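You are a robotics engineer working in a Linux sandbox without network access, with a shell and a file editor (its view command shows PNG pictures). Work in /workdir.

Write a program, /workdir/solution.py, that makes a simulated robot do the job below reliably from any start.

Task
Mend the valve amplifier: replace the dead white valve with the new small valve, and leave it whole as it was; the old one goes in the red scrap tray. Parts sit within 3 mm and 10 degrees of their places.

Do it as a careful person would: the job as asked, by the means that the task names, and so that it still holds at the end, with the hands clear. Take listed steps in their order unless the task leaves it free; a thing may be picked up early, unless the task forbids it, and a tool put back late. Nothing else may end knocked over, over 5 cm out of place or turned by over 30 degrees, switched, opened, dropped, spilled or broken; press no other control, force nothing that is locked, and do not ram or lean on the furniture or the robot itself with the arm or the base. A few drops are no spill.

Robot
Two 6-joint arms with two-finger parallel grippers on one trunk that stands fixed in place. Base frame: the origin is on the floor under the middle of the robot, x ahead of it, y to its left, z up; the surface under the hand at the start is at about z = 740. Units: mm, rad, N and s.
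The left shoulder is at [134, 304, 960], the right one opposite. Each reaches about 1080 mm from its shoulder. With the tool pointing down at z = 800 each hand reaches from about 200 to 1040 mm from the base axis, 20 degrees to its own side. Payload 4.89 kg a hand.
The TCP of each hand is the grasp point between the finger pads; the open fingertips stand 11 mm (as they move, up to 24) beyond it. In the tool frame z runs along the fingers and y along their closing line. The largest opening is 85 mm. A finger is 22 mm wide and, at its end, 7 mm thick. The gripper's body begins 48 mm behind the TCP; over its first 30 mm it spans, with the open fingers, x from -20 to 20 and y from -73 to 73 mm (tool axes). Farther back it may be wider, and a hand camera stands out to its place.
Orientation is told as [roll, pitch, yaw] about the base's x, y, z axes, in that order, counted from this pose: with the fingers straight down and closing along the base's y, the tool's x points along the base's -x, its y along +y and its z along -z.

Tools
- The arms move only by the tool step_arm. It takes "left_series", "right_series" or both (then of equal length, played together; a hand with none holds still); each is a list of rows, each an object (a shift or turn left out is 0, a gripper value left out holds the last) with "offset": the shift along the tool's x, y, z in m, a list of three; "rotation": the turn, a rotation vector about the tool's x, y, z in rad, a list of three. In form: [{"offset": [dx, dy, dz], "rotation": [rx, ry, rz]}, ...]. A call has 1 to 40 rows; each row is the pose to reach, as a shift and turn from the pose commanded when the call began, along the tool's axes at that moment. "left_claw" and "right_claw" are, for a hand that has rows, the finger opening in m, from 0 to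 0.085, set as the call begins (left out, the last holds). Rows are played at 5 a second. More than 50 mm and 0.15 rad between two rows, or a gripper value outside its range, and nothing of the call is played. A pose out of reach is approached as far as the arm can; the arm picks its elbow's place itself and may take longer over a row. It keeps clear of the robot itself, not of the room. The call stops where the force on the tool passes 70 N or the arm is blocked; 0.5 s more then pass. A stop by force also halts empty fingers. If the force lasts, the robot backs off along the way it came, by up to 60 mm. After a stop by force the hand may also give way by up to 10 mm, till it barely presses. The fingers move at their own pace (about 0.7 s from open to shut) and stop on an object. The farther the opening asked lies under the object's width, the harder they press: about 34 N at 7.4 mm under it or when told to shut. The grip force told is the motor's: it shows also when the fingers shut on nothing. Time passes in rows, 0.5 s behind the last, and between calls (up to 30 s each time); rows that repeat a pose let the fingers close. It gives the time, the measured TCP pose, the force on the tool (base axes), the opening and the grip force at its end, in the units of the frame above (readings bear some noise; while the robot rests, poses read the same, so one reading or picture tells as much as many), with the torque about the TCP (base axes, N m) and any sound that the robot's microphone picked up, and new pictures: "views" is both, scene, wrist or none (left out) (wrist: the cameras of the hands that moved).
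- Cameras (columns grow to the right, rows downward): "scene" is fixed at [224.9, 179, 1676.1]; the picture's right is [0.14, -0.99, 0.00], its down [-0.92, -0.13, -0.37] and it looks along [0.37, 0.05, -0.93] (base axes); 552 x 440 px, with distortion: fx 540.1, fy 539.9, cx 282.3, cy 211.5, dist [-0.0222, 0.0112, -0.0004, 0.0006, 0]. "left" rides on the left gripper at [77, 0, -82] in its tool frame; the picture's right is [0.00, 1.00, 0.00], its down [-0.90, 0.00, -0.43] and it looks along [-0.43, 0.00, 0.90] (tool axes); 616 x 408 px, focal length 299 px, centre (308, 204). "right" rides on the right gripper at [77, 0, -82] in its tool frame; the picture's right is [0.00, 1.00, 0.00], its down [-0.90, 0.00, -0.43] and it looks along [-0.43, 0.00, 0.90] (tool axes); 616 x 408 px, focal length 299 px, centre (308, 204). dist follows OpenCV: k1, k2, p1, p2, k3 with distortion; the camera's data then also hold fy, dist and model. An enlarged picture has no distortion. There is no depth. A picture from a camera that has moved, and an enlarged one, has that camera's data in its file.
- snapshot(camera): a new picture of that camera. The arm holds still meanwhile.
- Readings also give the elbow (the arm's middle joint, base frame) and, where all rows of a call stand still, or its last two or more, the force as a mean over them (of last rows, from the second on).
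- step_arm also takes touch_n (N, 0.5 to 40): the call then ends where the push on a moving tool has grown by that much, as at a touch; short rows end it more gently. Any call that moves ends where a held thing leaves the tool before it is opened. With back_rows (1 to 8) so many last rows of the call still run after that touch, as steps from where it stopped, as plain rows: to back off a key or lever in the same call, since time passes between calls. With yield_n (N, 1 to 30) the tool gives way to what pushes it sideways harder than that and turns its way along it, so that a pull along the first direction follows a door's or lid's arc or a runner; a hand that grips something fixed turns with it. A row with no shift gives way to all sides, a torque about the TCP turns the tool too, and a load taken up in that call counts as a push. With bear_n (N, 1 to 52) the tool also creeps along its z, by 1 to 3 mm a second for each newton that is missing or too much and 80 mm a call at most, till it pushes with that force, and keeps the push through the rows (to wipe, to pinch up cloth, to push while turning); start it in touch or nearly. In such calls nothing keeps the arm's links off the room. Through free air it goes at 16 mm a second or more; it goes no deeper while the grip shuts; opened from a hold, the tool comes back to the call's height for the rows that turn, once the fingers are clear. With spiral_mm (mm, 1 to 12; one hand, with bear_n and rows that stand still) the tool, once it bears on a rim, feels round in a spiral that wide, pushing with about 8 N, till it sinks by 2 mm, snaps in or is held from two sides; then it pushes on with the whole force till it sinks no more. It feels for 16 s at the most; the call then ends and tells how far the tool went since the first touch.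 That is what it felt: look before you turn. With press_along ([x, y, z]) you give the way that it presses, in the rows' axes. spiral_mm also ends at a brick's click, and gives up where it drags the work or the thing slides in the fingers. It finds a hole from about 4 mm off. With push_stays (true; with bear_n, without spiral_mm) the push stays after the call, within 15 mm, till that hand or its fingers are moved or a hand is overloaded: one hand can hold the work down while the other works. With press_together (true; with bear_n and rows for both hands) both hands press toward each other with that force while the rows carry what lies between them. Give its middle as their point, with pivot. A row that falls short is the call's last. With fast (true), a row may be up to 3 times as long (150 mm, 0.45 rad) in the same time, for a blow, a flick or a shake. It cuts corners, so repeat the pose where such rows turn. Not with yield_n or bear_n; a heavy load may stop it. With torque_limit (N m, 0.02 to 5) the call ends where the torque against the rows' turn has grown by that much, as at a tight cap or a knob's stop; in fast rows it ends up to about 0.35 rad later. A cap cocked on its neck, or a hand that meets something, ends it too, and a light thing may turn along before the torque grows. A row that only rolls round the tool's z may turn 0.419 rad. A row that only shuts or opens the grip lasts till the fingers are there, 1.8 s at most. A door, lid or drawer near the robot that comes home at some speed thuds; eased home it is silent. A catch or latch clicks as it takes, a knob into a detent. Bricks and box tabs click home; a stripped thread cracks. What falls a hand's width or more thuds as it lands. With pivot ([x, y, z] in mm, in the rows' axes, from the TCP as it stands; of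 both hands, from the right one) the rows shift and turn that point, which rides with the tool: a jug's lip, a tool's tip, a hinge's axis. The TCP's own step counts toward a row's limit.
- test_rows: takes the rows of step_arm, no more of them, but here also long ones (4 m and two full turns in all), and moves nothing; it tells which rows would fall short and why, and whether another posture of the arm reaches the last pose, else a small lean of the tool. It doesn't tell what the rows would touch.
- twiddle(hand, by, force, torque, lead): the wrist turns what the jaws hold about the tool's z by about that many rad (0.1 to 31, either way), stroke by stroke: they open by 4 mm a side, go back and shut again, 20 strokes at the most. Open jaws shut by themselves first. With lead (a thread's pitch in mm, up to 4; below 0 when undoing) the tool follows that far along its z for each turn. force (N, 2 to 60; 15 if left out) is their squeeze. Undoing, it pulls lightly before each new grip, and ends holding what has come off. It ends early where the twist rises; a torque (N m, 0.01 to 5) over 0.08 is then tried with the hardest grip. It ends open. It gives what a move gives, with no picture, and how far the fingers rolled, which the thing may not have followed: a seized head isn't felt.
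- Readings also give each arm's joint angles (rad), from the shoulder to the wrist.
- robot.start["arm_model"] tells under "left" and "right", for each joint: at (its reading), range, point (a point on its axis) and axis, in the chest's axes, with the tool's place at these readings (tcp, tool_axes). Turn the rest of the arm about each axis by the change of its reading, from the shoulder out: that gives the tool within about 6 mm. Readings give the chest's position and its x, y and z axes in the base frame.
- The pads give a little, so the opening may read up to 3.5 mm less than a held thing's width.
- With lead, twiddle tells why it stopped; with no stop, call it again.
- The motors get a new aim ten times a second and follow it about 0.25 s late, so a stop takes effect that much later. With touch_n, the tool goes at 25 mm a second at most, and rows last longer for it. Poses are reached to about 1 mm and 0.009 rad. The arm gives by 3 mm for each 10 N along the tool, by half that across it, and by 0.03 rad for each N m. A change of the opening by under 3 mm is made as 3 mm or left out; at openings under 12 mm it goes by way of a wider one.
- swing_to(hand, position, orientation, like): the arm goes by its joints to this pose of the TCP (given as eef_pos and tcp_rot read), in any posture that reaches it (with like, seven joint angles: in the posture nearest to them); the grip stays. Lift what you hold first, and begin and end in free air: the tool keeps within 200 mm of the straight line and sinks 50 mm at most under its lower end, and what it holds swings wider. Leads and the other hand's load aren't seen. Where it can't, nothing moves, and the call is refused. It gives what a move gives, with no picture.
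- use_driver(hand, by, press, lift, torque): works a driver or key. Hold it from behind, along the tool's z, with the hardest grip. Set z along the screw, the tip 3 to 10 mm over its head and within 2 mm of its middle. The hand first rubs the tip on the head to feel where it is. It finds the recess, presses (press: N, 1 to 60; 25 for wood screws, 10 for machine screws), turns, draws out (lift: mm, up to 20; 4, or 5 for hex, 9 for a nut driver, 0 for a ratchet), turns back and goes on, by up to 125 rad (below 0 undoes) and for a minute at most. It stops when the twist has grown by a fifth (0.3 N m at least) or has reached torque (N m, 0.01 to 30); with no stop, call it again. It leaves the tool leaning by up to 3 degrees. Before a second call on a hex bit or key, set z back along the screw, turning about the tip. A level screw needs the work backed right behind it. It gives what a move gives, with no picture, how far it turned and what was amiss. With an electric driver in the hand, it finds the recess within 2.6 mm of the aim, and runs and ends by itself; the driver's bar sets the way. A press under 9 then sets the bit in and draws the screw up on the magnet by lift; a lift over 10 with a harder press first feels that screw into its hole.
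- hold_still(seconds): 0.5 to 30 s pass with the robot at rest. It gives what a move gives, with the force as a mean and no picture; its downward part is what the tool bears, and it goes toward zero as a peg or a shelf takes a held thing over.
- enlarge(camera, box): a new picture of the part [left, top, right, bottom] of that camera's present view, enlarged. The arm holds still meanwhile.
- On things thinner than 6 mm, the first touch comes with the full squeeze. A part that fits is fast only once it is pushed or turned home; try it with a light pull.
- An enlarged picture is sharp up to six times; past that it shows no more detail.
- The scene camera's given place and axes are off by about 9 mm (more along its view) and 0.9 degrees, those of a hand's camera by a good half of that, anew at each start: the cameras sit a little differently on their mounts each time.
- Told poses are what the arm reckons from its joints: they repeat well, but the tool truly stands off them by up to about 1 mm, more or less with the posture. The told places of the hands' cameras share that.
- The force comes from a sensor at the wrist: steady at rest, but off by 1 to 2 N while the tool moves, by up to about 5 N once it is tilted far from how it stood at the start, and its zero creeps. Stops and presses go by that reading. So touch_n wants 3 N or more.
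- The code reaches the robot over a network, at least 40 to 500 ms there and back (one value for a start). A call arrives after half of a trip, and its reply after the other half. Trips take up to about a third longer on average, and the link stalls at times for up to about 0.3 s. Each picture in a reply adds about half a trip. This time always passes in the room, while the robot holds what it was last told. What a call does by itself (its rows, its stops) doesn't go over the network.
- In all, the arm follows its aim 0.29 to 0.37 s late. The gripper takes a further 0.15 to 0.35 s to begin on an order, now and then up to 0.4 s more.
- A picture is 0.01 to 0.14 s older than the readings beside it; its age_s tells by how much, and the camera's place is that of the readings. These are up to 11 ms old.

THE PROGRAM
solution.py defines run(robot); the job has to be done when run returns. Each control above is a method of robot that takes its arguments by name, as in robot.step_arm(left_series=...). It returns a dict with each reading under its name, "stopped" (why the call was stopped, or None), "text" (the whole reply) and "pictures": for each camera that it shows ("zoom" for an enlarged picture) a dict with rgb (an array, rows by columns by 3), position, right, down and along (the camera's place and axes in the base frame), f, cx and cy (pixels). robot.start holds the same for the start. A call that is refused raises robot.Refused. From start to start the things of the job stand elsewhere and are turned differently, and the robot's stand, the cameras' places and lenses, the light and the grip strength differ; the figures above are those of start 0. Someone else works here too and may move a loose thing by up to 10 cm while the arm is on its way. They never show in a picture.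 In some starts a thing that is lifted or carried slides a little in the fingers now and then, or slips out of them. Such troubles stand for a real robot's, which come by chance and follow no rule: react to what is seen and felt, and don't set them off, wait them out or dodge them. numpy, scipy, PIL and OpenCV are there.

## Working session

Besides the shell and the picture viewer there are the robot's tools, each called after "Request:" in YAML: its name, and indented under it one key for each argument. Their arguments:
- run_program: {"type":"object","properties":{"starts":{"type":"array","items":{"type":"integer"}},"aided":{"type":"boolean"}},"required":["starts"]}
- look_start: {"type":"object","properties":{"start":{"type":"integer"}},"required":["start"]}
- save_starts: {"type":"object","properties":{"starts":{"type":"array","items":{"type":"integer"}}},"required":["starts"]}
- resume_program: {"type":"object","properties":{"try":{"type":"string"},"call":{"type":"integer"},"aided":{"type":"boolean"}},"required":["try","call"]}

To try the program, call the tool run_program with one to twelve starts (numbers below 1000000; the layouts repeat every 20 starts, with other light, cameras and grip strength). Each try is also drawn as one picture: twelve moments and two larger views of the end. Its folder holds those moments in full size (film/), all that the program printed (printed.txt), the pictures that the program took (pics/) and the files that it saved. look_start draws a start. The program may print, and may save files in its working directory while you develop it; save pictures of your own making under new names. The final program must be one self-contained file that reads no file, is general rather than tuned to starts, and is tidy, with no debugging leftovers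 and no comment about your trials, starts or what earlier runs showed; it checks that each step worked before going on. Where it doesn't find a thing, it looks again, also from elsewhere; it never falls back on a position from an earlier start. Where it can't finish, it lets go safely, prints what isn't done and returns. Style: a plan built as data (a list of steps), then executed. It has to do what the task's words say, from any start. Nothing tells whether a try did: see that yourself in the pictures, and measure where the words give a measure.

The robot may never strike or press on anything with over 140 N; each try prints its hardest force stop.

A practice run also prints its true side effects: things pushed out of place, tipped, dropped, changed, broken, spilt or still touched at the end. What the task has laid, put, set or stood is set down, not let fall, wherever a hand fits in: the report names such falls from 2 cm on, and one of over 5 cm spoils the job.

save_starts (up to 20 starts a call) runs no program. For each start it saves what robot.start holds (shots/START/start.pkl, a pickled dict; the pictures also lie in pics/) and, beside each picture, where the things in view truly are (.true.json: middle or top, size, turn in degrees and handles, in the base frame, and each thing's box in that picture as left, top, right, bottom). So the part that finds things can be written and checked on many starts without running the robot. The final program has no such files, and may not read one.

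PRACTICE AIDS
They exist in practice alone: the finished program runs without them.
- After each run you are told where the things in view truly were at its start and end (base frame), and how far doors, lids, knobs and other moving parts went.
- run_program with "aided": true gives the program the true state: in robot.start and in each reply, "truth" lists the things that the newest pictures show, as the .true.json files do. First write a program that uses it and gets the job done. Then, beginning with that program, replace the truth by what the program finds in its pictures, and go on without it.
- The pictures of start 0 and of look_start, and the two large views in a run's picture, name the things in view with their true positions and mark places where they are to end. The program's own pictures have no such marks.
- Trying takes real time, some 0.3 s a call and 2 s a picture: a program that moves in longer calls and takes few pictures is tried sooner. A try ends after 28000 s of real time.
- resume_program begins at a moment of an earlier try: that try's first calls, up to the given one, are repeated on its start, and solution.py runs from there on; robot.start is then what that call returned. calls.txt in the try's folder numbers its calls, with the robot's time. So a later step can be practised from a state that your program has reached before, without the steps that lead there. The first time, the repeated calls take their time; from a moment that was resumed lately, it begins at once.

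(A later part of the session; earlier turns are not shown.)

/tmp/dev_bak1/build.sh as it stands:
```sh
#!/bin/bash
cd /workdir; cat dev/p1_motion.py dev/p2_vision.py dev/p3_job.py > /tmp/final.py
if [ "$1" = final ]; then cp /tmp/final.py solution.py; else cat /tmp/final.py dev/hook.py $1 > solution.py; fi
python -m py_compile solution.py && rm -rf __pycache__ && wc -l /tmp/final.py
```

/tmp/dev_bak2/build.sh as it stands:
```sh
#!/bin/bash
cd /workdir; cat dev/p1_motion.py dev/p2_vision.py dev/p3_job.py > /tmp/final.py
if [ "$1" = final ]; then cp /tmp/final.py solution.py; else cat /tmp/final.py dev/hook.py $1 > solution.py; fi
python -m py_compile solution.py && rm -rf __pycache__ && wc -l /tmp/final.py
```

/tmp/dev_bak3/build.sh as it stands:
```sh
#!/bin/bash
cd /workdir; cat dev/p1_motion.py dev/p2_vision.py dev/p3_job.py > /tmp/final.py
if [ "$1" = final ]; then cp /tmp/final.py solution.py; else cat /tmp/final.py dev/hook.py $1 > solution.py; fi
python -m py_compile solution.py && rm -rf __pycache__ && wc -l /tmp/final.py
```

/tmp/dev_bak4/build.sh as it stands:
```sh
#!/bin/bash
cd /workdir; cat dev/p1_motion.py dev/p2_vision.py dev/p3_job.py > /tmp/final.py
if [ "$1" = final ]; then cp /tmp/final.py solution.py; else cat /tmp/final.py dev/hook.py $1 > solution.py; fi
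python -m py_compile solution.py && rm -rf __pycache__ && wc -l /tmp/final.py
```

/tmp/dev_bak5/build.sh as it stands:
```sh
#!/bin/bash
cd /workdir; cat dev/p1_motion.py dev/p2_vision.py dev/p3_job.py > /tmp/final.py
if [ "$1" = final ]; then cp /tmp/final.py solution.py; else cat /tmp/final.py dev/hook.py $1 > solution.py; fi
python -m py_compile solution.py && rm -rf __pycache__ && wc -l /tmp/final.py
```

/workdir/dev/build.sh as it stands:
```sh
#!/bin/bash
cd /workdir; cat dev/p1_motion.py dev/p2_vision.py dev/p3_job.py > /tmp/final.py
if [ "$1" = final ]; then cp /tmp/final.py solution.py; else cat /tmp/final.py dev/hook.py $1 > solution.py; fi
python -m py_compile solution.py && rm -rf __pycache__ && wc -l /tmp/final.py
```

```bash
cd /workdir && dev/mk 0-9 10-19 0.15; dev/build.sh
```

```text
0 ok S[575. 215.] v[-14. 289.] -124 b[130. 307.] calls 111 cpu 10 c90/0 d33/2 n0/0 n33/0 n90/0 c90/0 DROP [-37.7  16.6  46. ] c90/0 ['the can has slipped out of the fingers']
1 ok S[825. 115.] v[-53. 356.] 35 b[ 10. 277.] calls 113 cpu 14 c90/0 DROP [ -5.6 -36.3  46. ] c90/0 d40/1 n-36/0 DROP [-86.1 321.1 -39. ] n33/2 n90/0 c90/0 ['the can has slipped out of the fingers', 'the new valve has slipped out of the fingers']
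2 ok S[725. 215.] v[157. 343.] 24 b[-99. 290.] calls 225 cpu 20 c90/0 d40/1 DROP [ -42.8 -311.2  -39. ] d19/2 DROP [   0.2 -182.   -39. ] n-36/0 DROP [-153.1  201.3  -39. ] n33/0 DROP [-158.7  257.   -39. ] n40/0 DROP [-52.  349.7 -39. ] n24/2 n40/0 DROP [-134.2  209.   -39. ] n33/1 n90/0 c90/0 DROP [ 35.7 -17.1  46. ] c90/0 DRO
3 ok S[625. 215.] v[ 96. 398.] -38 b[  8. 282.] calls 415 cpu 49 c90/0 DROP [-36.6  -9.6  46. ] c90/0 d40/1 DROP [-42.6  33.   16. ] d33/3 DROP [-28.8  48.9  16. ] d33/2 n33/0 n90/0 DROP [-14.   49.4  16. ] n-12/1 n40/0 n90/0 DROP [-21.6 351.7 -39. ] n-24/0 n40/0 DROP [-96.  170.7 -39. ] n0/2 n33/0 n90/0 DROP [-12.2  38.8  16. ]
4 ok S[675. 115.] v[-180.  199.] -196 b[108. 329.] calls 209 cpu 25 c90/0 DROP [-112.4   49.7   -9. ] d40/1 DROP [-28.1  -3.6  16. ] d33/3 DROP [ -59.  -194.4  -39. ] n0/0 DROP [-127.2  170.1  -39. ] n47/0 n74/2 DROP [147.  282.7 -39. ] n0/4 DROP [-206.4  231.9  -39. ] n40/0 n74/2 c90/0 DROP [ -3.3 -40.2  46. ] c90/0 DROP [-84. 
5 ok S[675. 115.] v[ 96. 399.] -16 b[ 82. 282.] calls 229 cpu 41 c90/0 d40/1 DROP [-26.3  29.4  16. ] d40/2 DROP [   4.2 -195.3  -39. ] n32/2 DROP [-157.5  226.1  -39. ] n40/0 n90/0 DROP [ 16.2 -33.2  16. ] n40/1 n90/0 DROP [  7.9 -27.   16. ] n0/2 n40/0 n90/0 DROP [-24.9  35.2  16. ] n-12/1 n40/1 n90/0 c90/0 ['the dead valve ha
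6 ok S[625. 215.] v[126. 330.] -255 b[-15. 288.] calls 174 cpu 24 c90/0 DROP [ 30.9 -53.   20.5] c26/3 DROP [ 36.5 -54.2  20.5] c-12/2 c33/0 d40/1 n-12/0 n40/0 n90/0 TURN c40/0 c33/0 c90/0 ['the can has slipped out of the fingers', 'the can stood upside down']
7 ok S[675. 165.] v[ 35. 397.] -23 b[-57. 297.] calls 243 cpu 22 c90/0 DROP [-26.3  27.2  20.5] c40/2 d40/1 n40/1 DROP [ 24.1 430.3 -39. ] n40/0 DROP [-190.6  223.9  -39. ] n40/0 DROP [-106.4  278.1  -39. ] n12/3 n33/0 n90/0 c90/0 DROP [ 44.  -13.3  46. ] c90/1 DROP [ 86.1 -44.2  46. ] c90/2 DROP [20.5 71.  46. ] c90/1 DROP [14.
8 ok S[825. 115.] v[-97. 339.] -154 b[ 34. 279.] calls 208 cpu 50 c90/0 DROP [-181.9   53.4  -34.5] c33/1 DROP [-153.2   75.5  -34.5] c40/0 DROP [-141.6   48.3  -34.5] c40/0 d40/1 DROP [  97.6 -211.2  -39. ] n47/1 DROP [ 74.1 336.9 -39. ] n0/1 DROP [ 90.5 338.7 -39. ] n12/0 DROP [-139.4  162.3  -39. ] n33/1 n90/0 DROP [-10.7 -39
9 ok S[575. 165.] v[ 98. 280.] -132 b[-57. 288.] calls 235 cpu 25 c90/0 d40/1 n0/1 n33/0 DROP [-16.1 332.9 -39. ] n-36/3 DROP [-161.5  223.4  -39. ] n19/3 n90/0 DROP [-12.1 337.8 -39. ] n0/1 DROP [-131.9  227.7  -39. ] n19/4 DROP [ 12.8 301.  -39. ] n0/2 DROP [-131.   187.7  -39. ] n0/0 DROP [-165.1  173.8  -39. ] n33/1 DROP [-2
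10 ok S[825. 115.] v[-146.  294.] -10 b[ 87. 311.] calls 118 cpu 18 c90/0 d40/1 n40/0 DROP [ 40.2 349.4 -39. ] n-24/2 n40/0 n82/1 c90/0 ['the new valve has slipped out of the fingers']
11 ok S[725. 115.] v[-149.  258.] 33 b[-40. 279.] calls 140 cpu 13 c90/0 d40/1 n0/0 DROP [-211.2  164.8  -39. ] n33/0 n90/0 DROP [-18.5  35.6  16. ] n0/2 n40/0 n90/0 c90/0 ['the new valve has slipped out of the fingers', 'the new valve has slipped out of the fingers']
12 ok S[625. 165.] v[-126.  170.] 101 b[ 38. 302.] calls 267 cpu 30 c90/0 d40/1 n33/3 DROP [-184.9  111.7  -39. ] n-12/0 DROP [-180.   100.9  -39. ] n40/0 DROP [112.4 349.9 -39. ] n-24/1 n40/0 n86/0 DROP [ 25.3 372.9 -39. ] n-12/3 n40/0 DROP [104.1 293.8 -39. ] n-12/3 DROP [-151.7  184.5  -39. ] n40/0 n86/1 DROP [-34.8  11.7  16
13 FAIL S[625. 165.] v[104. 331.] -81 b[ 14. 279.] calls 298 cpu 33 c90/0 d40/2 n12/0 DROP [-118.1  212.5  -39. ] n0/0 DROP [-100.9  152.   -39. ] n0/2 n40/0 n90/0 DROP [ 22.7 -48.6  16. ] n-24/2 DROP [-164.4  150.9  -39. ] n33/4 n90/0 c90/0 DROP [ 40.8 -35.5  46. ] c90/1 DROP [-35.1 -19.5  46. ] c90/0 DROP [-42.7 -18.5  46. ] c
14 ok S[725. 115.] v[197. 345.] -87 b[  5. 331.] calls 256 cpu 47 c90/0 d40/1 DROP [-8.9 58.2 16. ] d0/2 DROP [-22.8  58.1  16. ] d-12/1 DROP [-95.   94.8 -39. ] d0/2 d40/1 n33/1 DROP [226.1 381.7 -39. ] n-36/3 DROP [-187.2  152.2  -39. ] n33/2 n74/2 DROP [-26.8   5.3  16. ] n40/3 DROP [-39.1   9.7  16. ] n33/2 DROP [-29.1   4.3
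15 ok S[625. 115.] v[-91. 340.] 55 b[-60. 292.] calls 203 cpu 23 c90/0 DROP [-117.    13.8   -9. ] d40/2 n-24/2 n40/0 n86/0 DROP [-39.7 -34.5  16. ] n40/2 DROP [-59.7 379.8 -39. ] n33/1 n82/0 DROP [ 23.1 -37.2  16. ] n-12/2 n40/0 n90/1 c90/0 DROP [-17.1 -49.6  46. ] c90/0 ['the can has slipped out of the fingers', 'the new valve
16 ok S[625. 115.] v[  4. 390.] -82 b[ 47. 283.] calls 102 cpu 11 c90/0 DROP [-121.2    7.5  -34.5] c40/1 DROP [-151.1   19.2   -9. ] d40/1 n33/1 n90/0 c90/0 ['the can has slipped out of the fingers']
17 ok S[725. 115.] v[-53. 342.] -176 b[101. 302.] calls 209 cpu 39 c90/0 d40/1 DROP [ 34.4 -41.7  16. ] d-12/3 DROP [  8.5 -73.   16. ] d19/3 DROP [  68.  -218.4  -39. ] n33/1 n86/1 DROP [-36.3 -56.1  16. ] n33/2 DROP [-35.8 -83.9  16. ] n0/1 DROP [-28.4 -61.9  16. ] n33/2 DROP [-20.3 -67.2  16. ] n55/3 DROP [ 20.5 279.7 -39. ] 
18 ok S[525. 115.] v[-59. 280.] 70 b[ 50. 280.] calls 96 cpu 12 c90/0 d33/2 n0/0 DROP [-109.4  273.   -39. ] n47/0 n90/0 c90/0 ['the new valve has slipped out of the fingers']
19 ok S[725. 115.] v[-128.  151.] 91 b[ 31. 319.] calls 238 cpu 26 c90/0 d40/1 DROP [ 26.2 -44.6  16. ] d40/3 DROP [ -23.5 -198.5  -39. ] n0/0 n40/0 DROP [-34.4 350.3 -39. ] n40/1 DROP [ 85.  314.9 -39. ] n-12/4 n40/0 DROP [-29.2 314.1 -39. ] n12/4 n40/0 n82/1 DROP [-30.6  12.8  16. ] n0/2 n40/0 n78/1 c90/0 ['the dead valve has 
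1809 /tmp/final.py
```

Request:
run_program:
  starts: [234,235,236,237,238,240,244,245,246,247]
  aided: true

```text
start 234: the program ran to its end; ended at 373 s after 153 calls; force stops 0; side effects: none; picture: runs/033_start234/film.png
truly, at the start (base frame, mm): big power valve middle [725.0, 232.0, 848.0], turned -90.0 degrees; big power valve middle [725.0, 292.0, 848.0], turned -90.0 degrees; new small valve middle [922.0, 460.0, 756.0], turned -9.0 degrees; blue shielding can middle [725.0, 115.0, 841.0], turned -90.0 degrees; dead white valve middle [725.0, 115.0, 839.0], turned -90.0 degrees; scrap tray top [626.0, -87.0, 744.0], turned -83.0 degrees; red scrap tray middle [626.0, -87.0, 756.0], turned -83.0 degrees; red jack plug middle [694.0, -211.0, 747.0], turned 179.0 degrees; yellow jack plug middle [738.0, -193.0, 747.0], turned 179.0 degrees; green jack plug middle [782.0, -209.0, 747.0], turned 179.0 degrees; purple jack plug middle [826.0, -199.0, 747.0], turned 179.0 degrees; valve amplifier chassis middle [756.0, 170.0, 803.0], turned -90.0 degrees
truly, at the end (base frame, mm): big power valve middle [725.0, 232.0, 848.0], turned -90.0 degrees; big power valve middle [725.0, 292.0, 848.0], turned -90.0 degrees; new small valve middle [725.0, 115.0, 839.0], turned -92.0 degrees; blue shielding can middle [725.0, 115.0, 841.0], turned -90.0 degrees; dead white valve middle [624.0, -80.0, 760.0], turned 100.0 degrees; scrap tray top [626.0, -87.0, 744.0], turned -83.0 degrees; valve block middle [730.0, 446.0, 751.0], turned -113.0 degrees; valve amplifier chassis middle [756.0, 170.0, 803.0], turned -90.0 degrees
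The valve is replaced.

start 235: the program ran to its end; ended at 349 s after 166 calls; force stops 0; side effects: none; picture: runs/033_start235/film.png
truly, at the start (base frame, mm): big power valve middle [625.0, 232.0, 848.0], turned -90.0 degrees; big power valve middle [625.0, 292.0, 848.0], turned -90.0 degrees; new small valve middle [534.0, 455.0, 756.0], turned 133.0 degrees; blue shielding can middle [625.0, 115.0, 841.0], turned -90.0 degrees; dead white valve middle [625.0, 115.0, 839.0], turned -90.0 degrees; scrap tray top [620.0, -64.0, 744.0], turned -87.0 degrees; red scrap tray middle [620.0, -64.0, 756.0], turned -87.0 degrees; valve block middle [565.0, 407.0, 751.0], turned -115.0 degrees; yellow jack plug middle [638.0, -193.0, 747.0], turned 179.0 degrees; red jack plug middle [594.0, -211.0, 747.0], turned 179.0 degrees; green jack plug middle [682.0, -209.0, 747.0], turned 179.0 degrees; valve amplifier chassis middle [656.0, 170.0, 803.0], turned -90.0 degrees; purple jack plug middle [726.0, -199.0, 747.0], turned 179.0 degrees
truly, at the end (base frame, mm): big power valve middle [625.0, 232.0, 848.0], turned -90.0 degrees; big power valve middle [625.0, 292.0, 848.0], turned -90.0 degrees; new small valve middle [625.0, 115.0, 839.0], turned -90.0 degrees; blue shielding can middle [625.0, 115.0, 841.0], turned -90.0 degrees; dead white valve middle [619.0, -56.0, 760.0], turned 97.0 degrees; scrap tray top [620.0, -64.0, 744.0], turned -87.0 degrees; valve block middle [565.0, 407.0, 751.0], turned -115.0 degrees; valve amplifier chassis middle [656.0, 170.0, 803.0], turned -90.0 degrees; red jack plug middle [594.0, -211.0, 747.0], turned 179.0 degrees; yellow jack plug middle [638.0, -193.0, 747.0], turned 179.0 degrees
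The valve is replaced.

start 236: the program ran to its end; ended at 362 s after 147 calls; force stops 0; side effects: none; picture: runs/033_start236/film.png
truly, at the start (base frame, mm): big power valve middle [625.0, 232.0, 848.0], turned -90.0 degrees; big power valve middle [625.0, 292.0, 848.0], turned -90.0 degrees; new small valve middle [629.0, 505.0, 756.0], turned -4.0 degrees; blue shielding can middle [625.0, 115.0, 841.0], turned -90.0 degrees; dead white valve middle [625.0, 115.0, 839.0], turned -90.0 degrees; scrap tray top [641.0, -76.0, 744.0], turned -85.0 degrees; valve block middle [672.0, 399.0, 751.0], turned -54.0 degrees; red scrap tray middle [641.0, -76.0, 756.0], turned -85.0 degrees; valve amplifier chassis middle [656.0, 170.0, 803.0], turned -90.0 degrees; yellow jack plug middle [638.0, -193.0, 747.0], turned 179.0 degrees; red jack plug middle [594.0, -211.0, 747.0], turned 179.0 degrees; green jack plug middle [682.0, -209.0, 747.0], turned 179.0 degrees; purple jack plug middle [726.0, -199.0, 747.0], turned 179.0 degrees; valve leaflet middle [918.0, 240.0, 873.0], turned -96.0 degrees
truly, at the end (base frame, mm): big power valve middle [625.0, 232.0, 849.0], turned -92.0 degrees; big power valve middle [625.0, 292.0, 848.0], turned -90.0 degrees; new small valve middle [625.0, 115.0, 839.0], turned -89.0 degrees; blue shielding can middle [625.0, 115.0, 841.0], turned -90.0 degrees; dead white valve middle [641.0, -68.0, 760.0], turned 98.0 degrees; scrap tray top [641.0, -76.0, 744.0], turned -85.0 degrees; valve block middle [672.0, 399.0, 751.0], turned -54.0 degrees; valve amplifier chassis middle [656.0, 170.0, 803.0], turned -90.0 degrees; red jack plug middle [594.0, -211.0, 747.0], turned 179.0 degrees;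 yellow jack plug middle [638.0, -193.0, 747.0], turned 179.0 degrees
The valve is replaced.

start 237: the program ran to its end; ended at 295 s after 148 calls; force stops 0; side effects: none; picture: runs/033_start237/film.png
truly, at the start (base frame, mm): big power valve middle [725.0, 232.0, 848.0], turned -90.0 degrees; big power valve middle [725.0, 292.0, 848.0], turned -90.0 degrees; new small valve middle [672.0, 457.0, 756.0], turned -98.0 degrees; blue shielding can middle [725.0, 115.0, 841.0], turned -90.0 degrees; dead white valve middle [725.0, 115.0, 839.0], turned -90.0 degrees; scrap tray top [778.0, -87.0, 744.0], turned -83.0 degrees
truly, at the end (base frame, mm): big power valve middle [725.0, 232.0, 848.0], turned -90.0 degrees; big power valve middle [725.0, 292.0, 848.0], turned -90.0 degrees; new small valve middle [725.0, 115.0, 839.0], turned -90.0 degrees; blue shielding can middle [725.0, 115.0, 841.0], turned -91.0 degrees; dead white valve middle [775.0, -80.0, 760.0], turned 101.0 degrees; scrap tray top [778.0, -87.0, 744.0], turned -83.0 degrees; valve amplifier chassis middle [756.0, 170.0, 803.0], turned -90.0 degrees; valve block middle [826.0, 417.0, 751.0], turned -87.0 degrees
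The valve is replaced.

start 238: the program ran to its end; ended at 416 s after 196 calls; force stops 0; side effects: none; picture: runs/033_start238/film.png
truly, at the start (base frame, mm): big power valve middle [525.0, 232.0, 848.0], turned -90.0 degrees; big power valve middle [525.0, 292.0, 848.0], turned -90.0 degrees; new small valve middle [466.0, 395.0, 756.0], turned 148.0 degrees; blue shielding can middle [525.0, 115.0, 841.0], turned -90.0 degrees; dead white valve middle [525.0, 115.0, 839.0], turned -90.0 degrees; scrap tray top [643.0, -70.0, 744.0], turned -88.0 degrees; red scrap tray middle [643.0, -70.0, 756.0], turned -88.0 degrees; yellow jack plug middle [538.0, -193.0, 747.0], turned 179.0 degrees; green jack plug middle [582.0, -209.0, 747.0], turned 179.0 degrees; purple jack plug middle [626.0, -199.0, 747.0], turned 179.0 degrees; red jack plug middle [494.0, -211.0, 747.0], turned 179.0 degrees; valve block middle [575.0, 395.0, 751.0], turned -97.0 degrees; valve amplifier chassis middle [556.0, 170.0, 803.0], turned -90.0 degrees
truly, at the end (base frame, mm): big power valve middle [525.0, 232.0, 848.0], turned -90.0 degrees; big power valve middle [525.0, 292.0, 848.0], turned -90.0 degrees; new small valve middle [525.0, 115.0, 839.0], turned -92.0 degrees; blue shielding can middle [525.0, 115.0, 841.0], turned -90.0 degrees; dead white valve middle [642.0, -70.0, 760.0], turned 93.0 degrees; scrap tray top [643.0, -70.0, 744.0], turned -88.0 degrees; red jack plug middle [494.0, -211.0, 747.0], turned 179.0 degrees; valve amplifier chassis middle [556.0, 170.0, 803.0], turned -90.0 degrees; valve block middle [574.0, 395.0, 751.0], turned -97.0 degrees; yellow jack plug middle [538.0, -193.0, 747.0], turned 179.0 degrees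; green jack plug middle [582.0, -209.0, 747.0], turned 179.0 degrees; purple jack plug middle [626.0, -199.0, 747.0], turned 179.0 degrees
lay the dead valve in the red tray: the part was held awkwardly
The valve is replaced.

start 240: the program ran to its end; ended at 419 s after 191 calls; force stops 0; side effects: none; picture: runs/033_start240/film.png
truly, at the start (base frame, mm): big power valve middle [575.0, 332.0, 848.0], turned -90.0 degrees; big power valve middle [575.0, 392.0, 848.0], turned -90.0 degrees; new small valve middle [561.0, 504.0, 756.0], turned -46.0 degrees; blue shielding can middle [575.0, 215.0, 841.0], turned -90.0 degrees; dead white valve middle [575.0, 215.0, 839.0], turned -90.0 degrees; scrap tray top [541.0, 18.0, 744.0], turned -101.0 degrees; red scrap tray middle [541.0, 18.0, 756.0], turned -101.0 degrees; red jack plug middle [544.0, -111.0, 747.0], turned 179.0 degrees; yellow jack plug middle [588.0, -93.0, 747.0], turned 179.0 degrees; green jack plug middle [632.0, -109.0, 747.0], turned 179.0 degrees; valve amplifier chassis middle [606.0, 270.0, 803.0], turned -90.0 degrees; purple jack plug middle [676.0, -99.0, 747.0], turned 179.0 degrees; valve block middle [705.0, 521.0, 751.0], turned -90.0 degrees
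truly, at the end (base frame, mm): big power valve middle [575.0, 332.0, 848.0], turned -90.0 degrees; big power valve middle [575.0, 392.0, 848.0], turned -90.0 degrees; new small valve middle [575.0, 215.0, 839.0], turned -90.0 degrees; blue shielding can middle [575.0, 215.0, 841.0], turned -90.0 degrees; dead white valve middle [549.0, 8.0, 760.0], turned 77.0 degrees; scrap tray top [541.0, 18.0, 744.0], turned -101.0 degrees; valve amplifier chassis middle [606.0, 270.0, 803.0], turned -90.0 degrees; red jack plug middle [544.0, -111.0, 747.0], turned 179.0 degrees
stand the new valve in its block: the part was held awkwardly
The valve is replaced.

start 244: the program ran to its end; ended at 389 s after 170 calls; force stops 0; side effects: none; picture: runs/033_start244/film.png
truly, at the start (base frame, mm): big power valve middle [675.0, 232.0, 848.0], turned -90.0 degrees; big power valve middle [675.0, 292.0, 848.0], turned -90.0 degrees; new small valve middle [495.0, 314.0, 756.0], turned -118.0 degrees; blue shielding can middle [675.0, 115.0, 841.0], turned -90.0 degrees; dead white valve middle [675.0, 115.0, 839.0], turned -90.0 degrees; scrap tray top [602.0, -85.0, 744.0], turned -88.0 degrees; red scrap tray middle [602.0, -85.0, 756.0], turned -88.0 degrees; red jack plug middle [644.0, -211.0, 747.0], turned 179.0 degrees
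truly, at the end (base frame, mm): big power valve middle [675.0, 232.0, 848.0], turned -90.0 degrees; big power valve middle [675.0, 292.0, 848.0], turned -90.0 degrees; new small valve middle [675.0, 115.0, 839.0], turned -91.0 degrees; blue shielding can middle [675.0, 115.0, 841.0], turned -90.0 degrees; dead white valve middle [602.0, -77.0, 760.0], turned 94.0 degrees; scrap tray top [602.0, -85.0, 744.0], turned -88.0 degrees; valve amplifier chassis middle [706.0, 170.0, 803.0], turned -90.0 degrees; red jack plug middle [644.0, -211.0, 747.0], turned 179.0 degrees; valve block middle [783.0, 444.0, 751.0], turned -100.0 degrees
The valve is replaced.

start 245: the program ran to its end; ended at 1579 s after 461 calls; force stops 0; side effects: none; picture: runs/033_start245/film.png
truly, at the start (base frame, mm): big power valve middle [675.0, 232.0, 848.0], turned -90.0 degrees; big power valve middle [675.0, 292.0, 848.0], turned -90.0 degrees; new small valve middle [771.0, 514.0, 756.0], turned 62.0 degrees; blue shielding can middle [675.0, 115.0, 841.0], turned -90.0 degrees; dead white valve middle [675.0, 115.0, 839.0], turned -90.0 degrees; scrap tray top [674.0, -74.0, 744.0], turned -84.0 degrees; red scrap tray middle [674.0, -74.0, 756.0], turned -84.0 degrees; red jack plug middle [644.0, -211.0, 747.0], turned 179.0 degrees; yellow jack plug middle [688.0, -193.0, 747.0], turned 179.0 degrees; green jack plug middle [732.0, -209.0, 747.0], turned 179.0 degrees; valve amplifier chassis middle [706.0, 170.0, 803.0], turned -90.0 degrees; purple jack plug middle [776.0, -199.0, 747.0], turned 179.0 degrees
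truly, at the end (base frame, mm): big power valve middle [663.0, 231.0, 848.0], turned -98.0 degrees; big power valve middle [671.0, 291.0, 848.0], turned -98.0 degrees; new small valve middle [771.0, 514.0, 756.0], turned 62.0 degrees; blue shielding can middle [524.0, 160.0, 786.0], turned -90.0 degrees; dead white valve middle [676.0, -76.0, 760.0], turned 99.0 degrees; scrap tray top [674.0, -75.0, 744.0], turned -84.0 degrees; valve leaflet middle [963.0, 84.0, 873.0], turned -99.0 degrees; valve amplifier chassis middle [685.0, 166.0, 803.0], turned -98.0 degrees; red scrap tray middle [674.0, -75.0, 756.0], turned -84.0 degrees; purple jack plug middle [776.0, -199.0, 747.0], turned 179.0 degrees; green jack plug middle [732.0, -209.0, 747.0], turned 179.0 degrees; yellow jack plug middle [688.0, -193.0, 747.0], turned 179.0 degrees; red jack plug middle [644.0, -211.0, 747.0], turned 179.0 degrees; valve block middle [757.0, 397.0, 751.0], turned -119.0 degrees
stand the new valve in its block: the arm has no room there
stand the new valve in its block: the arm has no room there
stand the new valve in its block: the arm has no room there
stand the new valve in its block: the arm has no room there
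stand the new valve in its block: the new valve lies awkwardly
stand the new valve in its block: the arm has no room there
stand the new valve in its block: the arm has no room there
stand the new valve in its block: the arm has no room there
stand the new valve in its block: the arm has no room there
stand the new valve in its block: the arm has no room there
Not done: stand the new valve in its block; push the new valve home; put the can back on; see that the dead valve is still in the tray; draw the hand back

start 246: the program ran to its end; ended at 370 s after 172 calls; force stops 0; side effects: none; picture: runs/033_start246/film.png
truly, at the start (base frame, mm): big power valve middle [625.0, 332.0, 848.0], turned -90.0 degrees; big power valve middle [625.0, 392.0, 848.0], turned -90.0 degrees; new small valve middle [751.0, 545.0, 756.0], turned -177.0 degrees; blue shielding can middle [625.0, 215.0, 841.0], turned -90.0 degrees; dead white valve middle [625.0, 215.0, 839.0], turned -90.0 degrees; scrap tray top [704.0, 27.0, 744.0], turned -80.0 degrees; red jack plug middle [594.0, -111.0, 747.0], turned 179.0 degrees; yellow jack plug middle [638.0, -93.0, 747.0], turned 179.0 degrees; green jack plug middle [682.0, -109.0, 747.0], turned 179.0 degrees; red scrap tray middle [704.0, 27.0, 756.0], turned -80.0 degrees; purple jack plug middle [726.0, -99.0, 747.0], turned 179.0 degrees; valve block middle [610.0, 503.0, 751.0], turned -106.0 degrees
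truly, at the end (base frame, mm): big power valve middle [625.0, 332.0, 848.0], turned -90.0 degrees; big power valve middle [625.0, 392.0, 848.0], turned -90.0 degrees; new small valve middle [625.0, 215.0, 839.0], turned -89.0 degrees; blue shielding can middle [625.0, 215.0, 841.0], turned -90.0 degrees; dead white valve middle [705.0, 23.0, 760.0], turned 103.0 degrees; scrap tray top [704.0, 27.0, 744.0], turned -80.0 degrees; valve block middle [610.0, 503.0, 751.0], turned -106.0 degrees; valve amplifier chassis middle [656.0, 270.0, 803.0], turned -90.0 degrees
The valve is replaced.

start 247: the program ran to its end; ended at 1908 s after 624 calls; force stops 0; side effects: none; picture: runs/033_start247/film.png
truly, at the start (base frame, mm): big power valve middle [675.0, 282.0, 848.0], turned -90.0 degrees; big power valve middle [675.0, 342.0, 848.0], turned -90.0 degrees; new small valve middle [710.0, 562.0, 756.0], turned 55.0 degrees; blue shielding can middle [675.0, 165.0, 841.0], turned -90.0 degrees; dead white valve middle [675.0, 165.0, 839.0], turned -90.0 degrees; scrap tray top [715.0, -25.0, 744.0], turned -76.0 degrees; red scrap tray middle [715.0, -25.0, 756.0], turned -76.0 degrees; red jack plug middle [644.0, -161.0, 747.0], turned 179.0 degrees; yellow jack plug middle [688.0, -143.0, 747.0], turned 179.0 degrees; valve block middle [618.0, 462.0, 751.0], turned -92.0 degrees; green jack plug middle [732.0, -159.0, 747.0], turned 179.0 degrees; purple jack plug middle [776.0, -149.0, 747.0], turned 179.0 degrees; valve amplifier chassis middle [706.0, 220.0, 803.0], turned -90.0 degrees; valve leaflet middle [926.0, 115.0, 873.0], turned -92.0 degrees
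truly, at the end (base frame, mm): big power valve middle [675.0, 282.0, 848.0], turned -90.0 degrees; big power valve middle [675.0, 342.0, 848.0], turned -90.0 degrees; new small valve middle [710.0, 562.0, 756.0], turned 55.0 degrees; blue shielding can middle [524.0, 210.0, 786.0], turned -90.0 degrees; dead white valve middle [713.0, -17.0, 760.0], turned 108.0 degrees; scrap tray top [715.0, -25.0, 744.0], turned -76.0 degrees; red scrap tray middle [715.0, -25.0, 756.0], turned -76.0 degrees; valve leaflet middle [928.0, 115.0, 873.0], turned -92.0 degrees; purple jack plug middle [776.0, -149.0, 747.0], turned 179.0 degrees; green jack plug middle [732.0, -159.0, 747.0], turned 179.0 degrees; yellow jack plug middle [688.0, -143.0, 747.0], turned 179.0 degrees; valve amplifier chassis middle [706.0, 220.0, 803.0], turned -90.0 degrees; red jack plug middle [644.0, -161.0, 747.0], turned 179.0 degrees; pedalboard middle [908.0, -360.0, 781.0], turned -90.0 degrees
stand the new valve in its block: the new valve lies awkwardly
stand the new valve in its block: the new valve lies awkwardly
stand the new valve in its block: the new valve lies awkwardly
stand the new valve in its block: the new valve lies awkwardly
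stand the new valve in its block: the new valve lies awkwardly
stand the new valve in its block: the new valve lies awkwardly
stand the new valve in its block: the new valve lies awkwardly
stand the new valve in its block: the new valve lies awkwardly
stand the new valve in its block: the new valve lies awkwardly
stand the new valve in its block: the new valve lies awkwardly
Not done: stand the new valve in its block; push the new valve home; put the can back on; see that the dead valve is still in the tray; draw the hand back
```

```bash
cd /workdir; ls runs | tail -15; W=170 dev/lg 033_start245 19 120
```

```text
031_start231
031_start232
031_start233
032_start229
032_start233
033_start234
033_start235
033_start236
033_start237
033_start238
033_start240
033_start244
033_start245
033_start246
033_start247
19 search [3] rim 0.84 [674.9 114.3 795. ] 0
19 search [4] rim 0.85 [677. 112.5 795. ] 0
19 search [5] rim 0.82 [675.2 116.6 795. ] 0
19 search [6] rim 0.86 [676.4 120.9 795. ] 0
19 search [7] rim 0.80 [676.6 116.1 795. ] 0
19 search [8] rim 0.83 [674.3 116.1 795. ] 0
19 align 3 0.81 [675.2 117.4 789.4] z[0 0 100] x[-100 0 0]
19 align 4 0.86 [677.3 118. 788.8] z[0 0 100] x[-100 0 0]
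19 align 5 0.79 [677.3 116.8 789.7] z[0 0 100] x[-100 0 0]
19 align 6 0.86 [676.5 115.5 788.4] z[0 0 100] x[-100 0 0]
19 align 7 0.84 [677. 113. 789.3] z[0 0 100] x[-100 0 0]
19 align 8 0.88 [678.3 115.8 789.3] z[0 0 100] x[-100 0 0]
19 calibrate 0.88 [675.8 115. 795.2] z[0 0 100] x[-100 0 0] [-0.5 -0.5 -6. ] [-0.4 -0.1 -0.5]
19 note can socket mid [675.8 115. 841. ] z[0. 0. 100.]
19 note dead valve socket mid [675.8 115. 839. ] z[0. 0. 100.]
19 STEP find the tray, the block and the new valve
19 search [2] hole 0.77 [757.8 397.5 740. ] -30
19 search [1] floor 0.81 [674.8 -72.1 740. ] 6
19 search [0, 1, 2] left_foot 0.78 [870.3 96.7 740. ] -9
19 note new valve lost 
20 reach cost 0.47 [767.3 373.5 922.6] z[-43 20 -88] x[-90 0 43]
21 hunt [9] 0.36 mid [646.3 350.5 768.1] [-94. -4. -33.] w 0.47
22 reach cost 0.41 [777.3 433.5 922.6] z[-43 20 -88] x[-90 0 43]
23 hunt [10] 0.39 mid [739.3 339.5 846.8] [-92. -1. -38.] w 0.40
24 reach cost 0.47 [607.3 433.5 922.6] z[-43 20 -88] x[-90 0 43]
25 hunt [11] 0.30 mid [608.4 338.7 845.2] [2. -78. -62.] w 0.40
26 reach cost 1.27 [868.9 433.5 943.8] z[-5 20 -98] x[-100 0 5]
27 hunt [12] 0.38 mid [789. 367. 871.] [5. -99. 14.] w 0.40
28 reach cost 0.35 [779.1 204.9 926.4] z[-43 0 -90] x[-90 0 43]
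29 hunt [13] 0.50 mid [656.8 80.6 808. ] [-60. -54. 58.] w 0.40
30 reach cost 0.16 [640. 37.2 936.7] z[5 14 -99] x[-36 -92 -15]
32 reach cost 0.65 [615.1 114. 934. ] z[24 -6 -97] x[-36 92 -15]
34 reach cost 0.11 [677.6 80.5 943.3] z[-34 0 -94] x[-94 0 34]
35 hunt [14, 15, 16] 0.26 mid [614.1 63.2 788.3] [20. -13. -97.] w -0.06
35 hunt [13] 0.54 mid [695.3 141.3 847.9] [22. 36. -91.] w 0.75
36 reach cost 1.62 [744.1 119.7 973.9] z[-25 0 -97] x[58 -80 -15]
38 reach cost 0.35 [678.3 184.7 976.6] z[5 -14 -99] x[-36 92 -15]
40 reach cost 0.52 [715.2 167.8 980.7] z[-34 -20 -92] x[-94 0 34]
41 hunt [17, 18, 19] 0.26 mid [691.8 146.1 806.7] [28. 68. 68.] w 0.15
42 reach cost 0.04 [609.1 204.9 926.4] z[-43 0 -90] x[-90 0 43]
43 hunt [20] 0.38 mid [610. 66.7 816.2] [13. -81. -57.] w 0.40
44 reach cost 0.87 [869.2 204.9 948. ] z[-5 0 -100] x[-100 0 5]
45 hunt [21] 0.47 mid [923.5 68.9 783. ] [55. -48. -68.] w 0.04
46 reach cost 3.99 [871.1 59.5 909. ] z[24 -6 -97] x[-76 -64 -15]
48 reach cost 3.59 [881.9 102.3 909. ] z[24 -6 -97] x[-36 92 -15]
50 reach cost 4.31 [890.1 95.5 913. ] z[5 -20 -98] x[-100 0 -5]
51 hunt [22, 23, 24] 0.37 mid [888.2 63.2 800. ] [5. -66. -75.] w 0.16
51 hunt [21] 0.43 mid [942.4 113.3 775.4] [57. -29. -77.] w -0.66
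52 reach cost 0.83 [739.2 -23.7 937.2] z[-24 -20 -95] x[-97 0 25]
53 hunt [25] 0.41 mid [628.6 -14.3 779. ] [-34. -4. -94.] w 0.02
54 reach cost 0.02 [609.1 -65.1 926.4] z[-43 0 -90] x[-90 0 43]
55 hunt [26] 0.36 mid [612.5 79.9 814.6] [9. 71. -69.] w 0.40
56 reach cost 1.35 [817.3 -65.1 944.8] z[20 0 -98] x[-98 0 -20]
57 hunt [27] 0.71 mid [932.9 19.8 775.8] [60. 50. -63.] w 0.65
58 reach cost 4.36 [862. -5.2 890.2] z[39 6 -92] x[-72 -61 -34]
60 reach cost 3.99 [867.8 42.8 894. ] z[41 1 -91] x[-36 92 -15]
62 reach cost 4.31 [899.5 46.4 905.8] z[5 -20 -98] x[-100 0 -5]
63 hunt [28, 29, 30] 0.40 mid [888.6 3.8 802.3] [-52. 22. -82.] w 0.52
63 align 28 0.28 [913.1 -6.2 836. ] z[-61 22 -76] x[-70 30 65]
63 note new valve lying mid [888.6 3.8 802.3] z[-52. 22. -82.]
63 STEP take the can off and stand it aside
64 reach cost 0.10 [675.8 115. 918. ] z[0 0 -100] x[-100 0 0]
65 align 31 0.94 [676.5 115. 794.7] z[0 0 100] x[-100 0 0]
65 note can socket mid [676.5 115. 840.7] z[0. 0. 100.]
68 held can in tool [0.2 0. 67.8] z[0 0 -100] x[100 0 0]
69 align 32 0.96 [676.9 115. 794.9] z[1 0 100] x[-100 0 1]
69 held can in tool [-0.2 0.2 67.6] z[-1 0 -100] x[100 0 -1]
70 arm 14 {} [676.7, 115.3, 962.6] [0.005, 0.005, -0.002] F [-0.3, -0.4, -0.4] o 40.6 pop
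70 truth can [675, 116, 941] -90.0 0
71 align 33 0.88 [676.2 116.1 895.5] z[2 -1 100] x[-100 0 2]
71 held can in tool [0.2 0.4 67.1] z[-1 0 -100] x[100 0 -1]
72 truth can [523, 159, 821] -90.0 0
72 reach cost 0.06 [525.3 159.6 842.1] z[1 0 -100] x[-100 0 -1]
73 align 34 0.93 [525.3 159.3 775. ] z[1 0 100] x[-100 0 1]
73 held can in tool [0.1 0.4 67.4] z[-1 0 -100] x[100 0 -1]
74 truth can [523, 160, 821] -90.0 1
75 arm 21 {'touch_n': 5} [525.1, 159.7, 807.4] [0.004, -0.016, -0.002] F [0, 0.4, 1.1] o 40.6 stopped in row 14 (left hand): TOUCH
75 truth can [524, 160, 786] -90.0 1
76 truth can [524, 160, 786] -90.0 0
76 note can standing mid [525.8 160. 786. ] z[0. 0. 100.]
78 align 35 0.92 [525.7 159.9 739.5] z[0 0 100] x[-100 0 0]
78 note can standing mid [525.7 159.9 785.5] z[0. 0. 100.]
78 STEP find the way round that the socket is keyed
79 reach cost 0.03 [661.5 115. 890.6] z[25 0 -97] x[-97 0 -25]
80 align 36 0.86 [676.8 114.9 797. ] z[0 0 100] x[-100 0 0]
80 stripe 36 1.26 -179.9
80 note dead valve socket mid [675.8 115. 839. ] z[0. 0. 100.]
80 STEP lay the dead valve in the red tray
81 reach cost 0.12 [695.6 -72.2 875.2] z[-34 0 -94] x[-94 0 34]
82 search [37] floor 0.85 [675. -74.3 740. ] 7
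82 search [37] floor 0.85 [675.1 -74.2 740. ] 7
82 pinpoint 37 floor 0.85 [675. -74.3 740. ]
83 reach cost 1.94 [635.2 80.9 894.5] z[59 49 -64] x[-49 -41 -77]
86 arm 3 {'left_claw': 0.019} [667.6, 108.6, 858.8] [0, -0.871, 0.7] F [0.1, 0.5, -1] o 28.9 pop
86 held dead valve in tool [41.3 0. 48.4] z[-76 0 -64] x[49 64 -59]
87 align 38 0.59 [677.9 116.8 796.7] z[-1 -1 100] x[-100 0 -1]
87 held dead valve in tool [39.1 -0.3 50. ] z[-76 0 -65] x[50 64 -58]
88 truth dead [675, 115, 864] -90.0 0
89 align 39 0.95 [677.2 116. 824. ] z[-3 -3 100] x[-100 0 -3]
89 held dead valve in tool [38.1 -0.2 48.2] z[-74 0 -67] x[52 64 -57]
90 truth dead [676, -74, 873] 99.0 93
91 truth dead [676, -74, 804] 99.0 93
91 reach cost 1.81 [657.4 -76.6 815. ] z[67 8 -74] x[73 9 67]
92 align 40 0.90 [718.7 -69.6 807.2] z[-99 -12 -1] x[7 -64 76]
92 held dead valve in tool [40.2 -0.2 47.1] z[-74 0 -67] x[51 64 -57]
93 search [41] floor 0.60 [674.6 -73.6 740. ] 5
93 search [41] floor 0.60 [674.3 -73.7 740. ] 5
93 pinpoint 41 floor 0.60 [674.3 -73.7 740. ]
94 truth dead [675, -74, 804] 99.0 92
95 arm 24 {'touch_n': 5} [656.8, -77, 770.2] [-0.002, 0.735, -3.027] F [-0.1, 0.1, -0.9] o 28.9 stopped in row 16 (left hand): TOUCH
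95 truth dead [675, -74, 760] 99.0 92
96 truth dead [676, -76, 760] 99.0 92
96 truth red scrap tray [674, -75, 756] -84.0 0
96 note dead valve tray mid [675. -74.3 760. ] z[-99. -12. 0.]
97 note dead valve lost mid [675. -74.3 760. ] z[-99. -12. 0.]
98 reach cost 0.43 [658.2 -117.8 888.6] z[5 14 -99] x[-36 -92 -15]
100 reach cost 0.26 [658. -30.9 888.6] z[5 -14 -99] x[-36 92 -15]
102 reach cost 0.12 [695.8 -74.4 895.2] z[-34 0 -94] x[-94 0 34]
103 hunt [42, 43, 44] 0.71 mid [676.7 -76.5 761.1] [-100. -8. -4.] w 0.93
103 align 42 0.67 [718.6 -71.2 762.1] z[-99 -13 2] x[2 0 100]
103 note dead valve tray mid [676. -76.6 762.9] z[-99. -13. 2.]
103 STEP see where the block is now
104 reach cost 0.48 [751.3 397.4 876.7] z[-15 0 -99] x[-99 0 15]
105 search [45] hole 0.81 [756.8 398.3 740. ] -29
105 align 45 1.00 [758.6 397.5 740. ] z[0 0 100] x[88 -48 0]
105 search [45] hole 0.81 [756.9 398.4 740. ] -29
105 align 45 1.00 [758.6 397.5 740. ] z[0 0 100] x[88 -48 0]
105 pinpoint 45 hole 1.17 [758.6 397.5 740. ]
105 STEP stand the new valve in its block
105 note new valve lost mid [888.6 3.8 802.3] z[-52. 22. -82.]
106 reach cost 0.57 [847.1 -29.6 928.3] z[24 6 -97] x[-36 -92 -15]
108 reach cost 0.25 [871.6 47.2 930.9] z[5 -14 -99] x[-36 92 -15]
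110 reach cost 1.32 [855.2 30.4 932.3] z[5 -20 -98] x[-100 0 -5]
111 hunt [46, 47, 48] 0.36 mid [890.2 5.7 803. ] [-50. 6. -86.] w 0.51
112 reach cost 1.32 [850. 3.7 944.8] z[20 0 -98] x[-98 0 -20]
113 hunt [49] 0.69 mid [930.1 5.2 769.6] [59. 31. -74.] w 0.64
114 reach cost 4.37 [859.2 -19.8 883.9] z[39 6 -92] x[-72 -61 -34]
116 reach cost 3.99 [865. 28.2 887.7] z[41 1 -91] x[-36 92 -15]
118 reach cost 4.31 [896.7 31.7 899.6] z[5 -20 -98] x[-100 0 -5]
119 hunt [50, 51, 52] 0.41 mid [889.1 5.2 803.4] [-49. 13. -86.] w 0.51
119 align 50 0.27 [911.8 -1.1 838.9] z[-58 17 -80] x[-77 21 60]
119 note new valve lying mid [889.1 5.2 803.4] z[-49. 13. -86.]
120 reach cost 1.07 [861.6 12.7 883.1] z[48 -13 -87] x[-84 23 -49]
```

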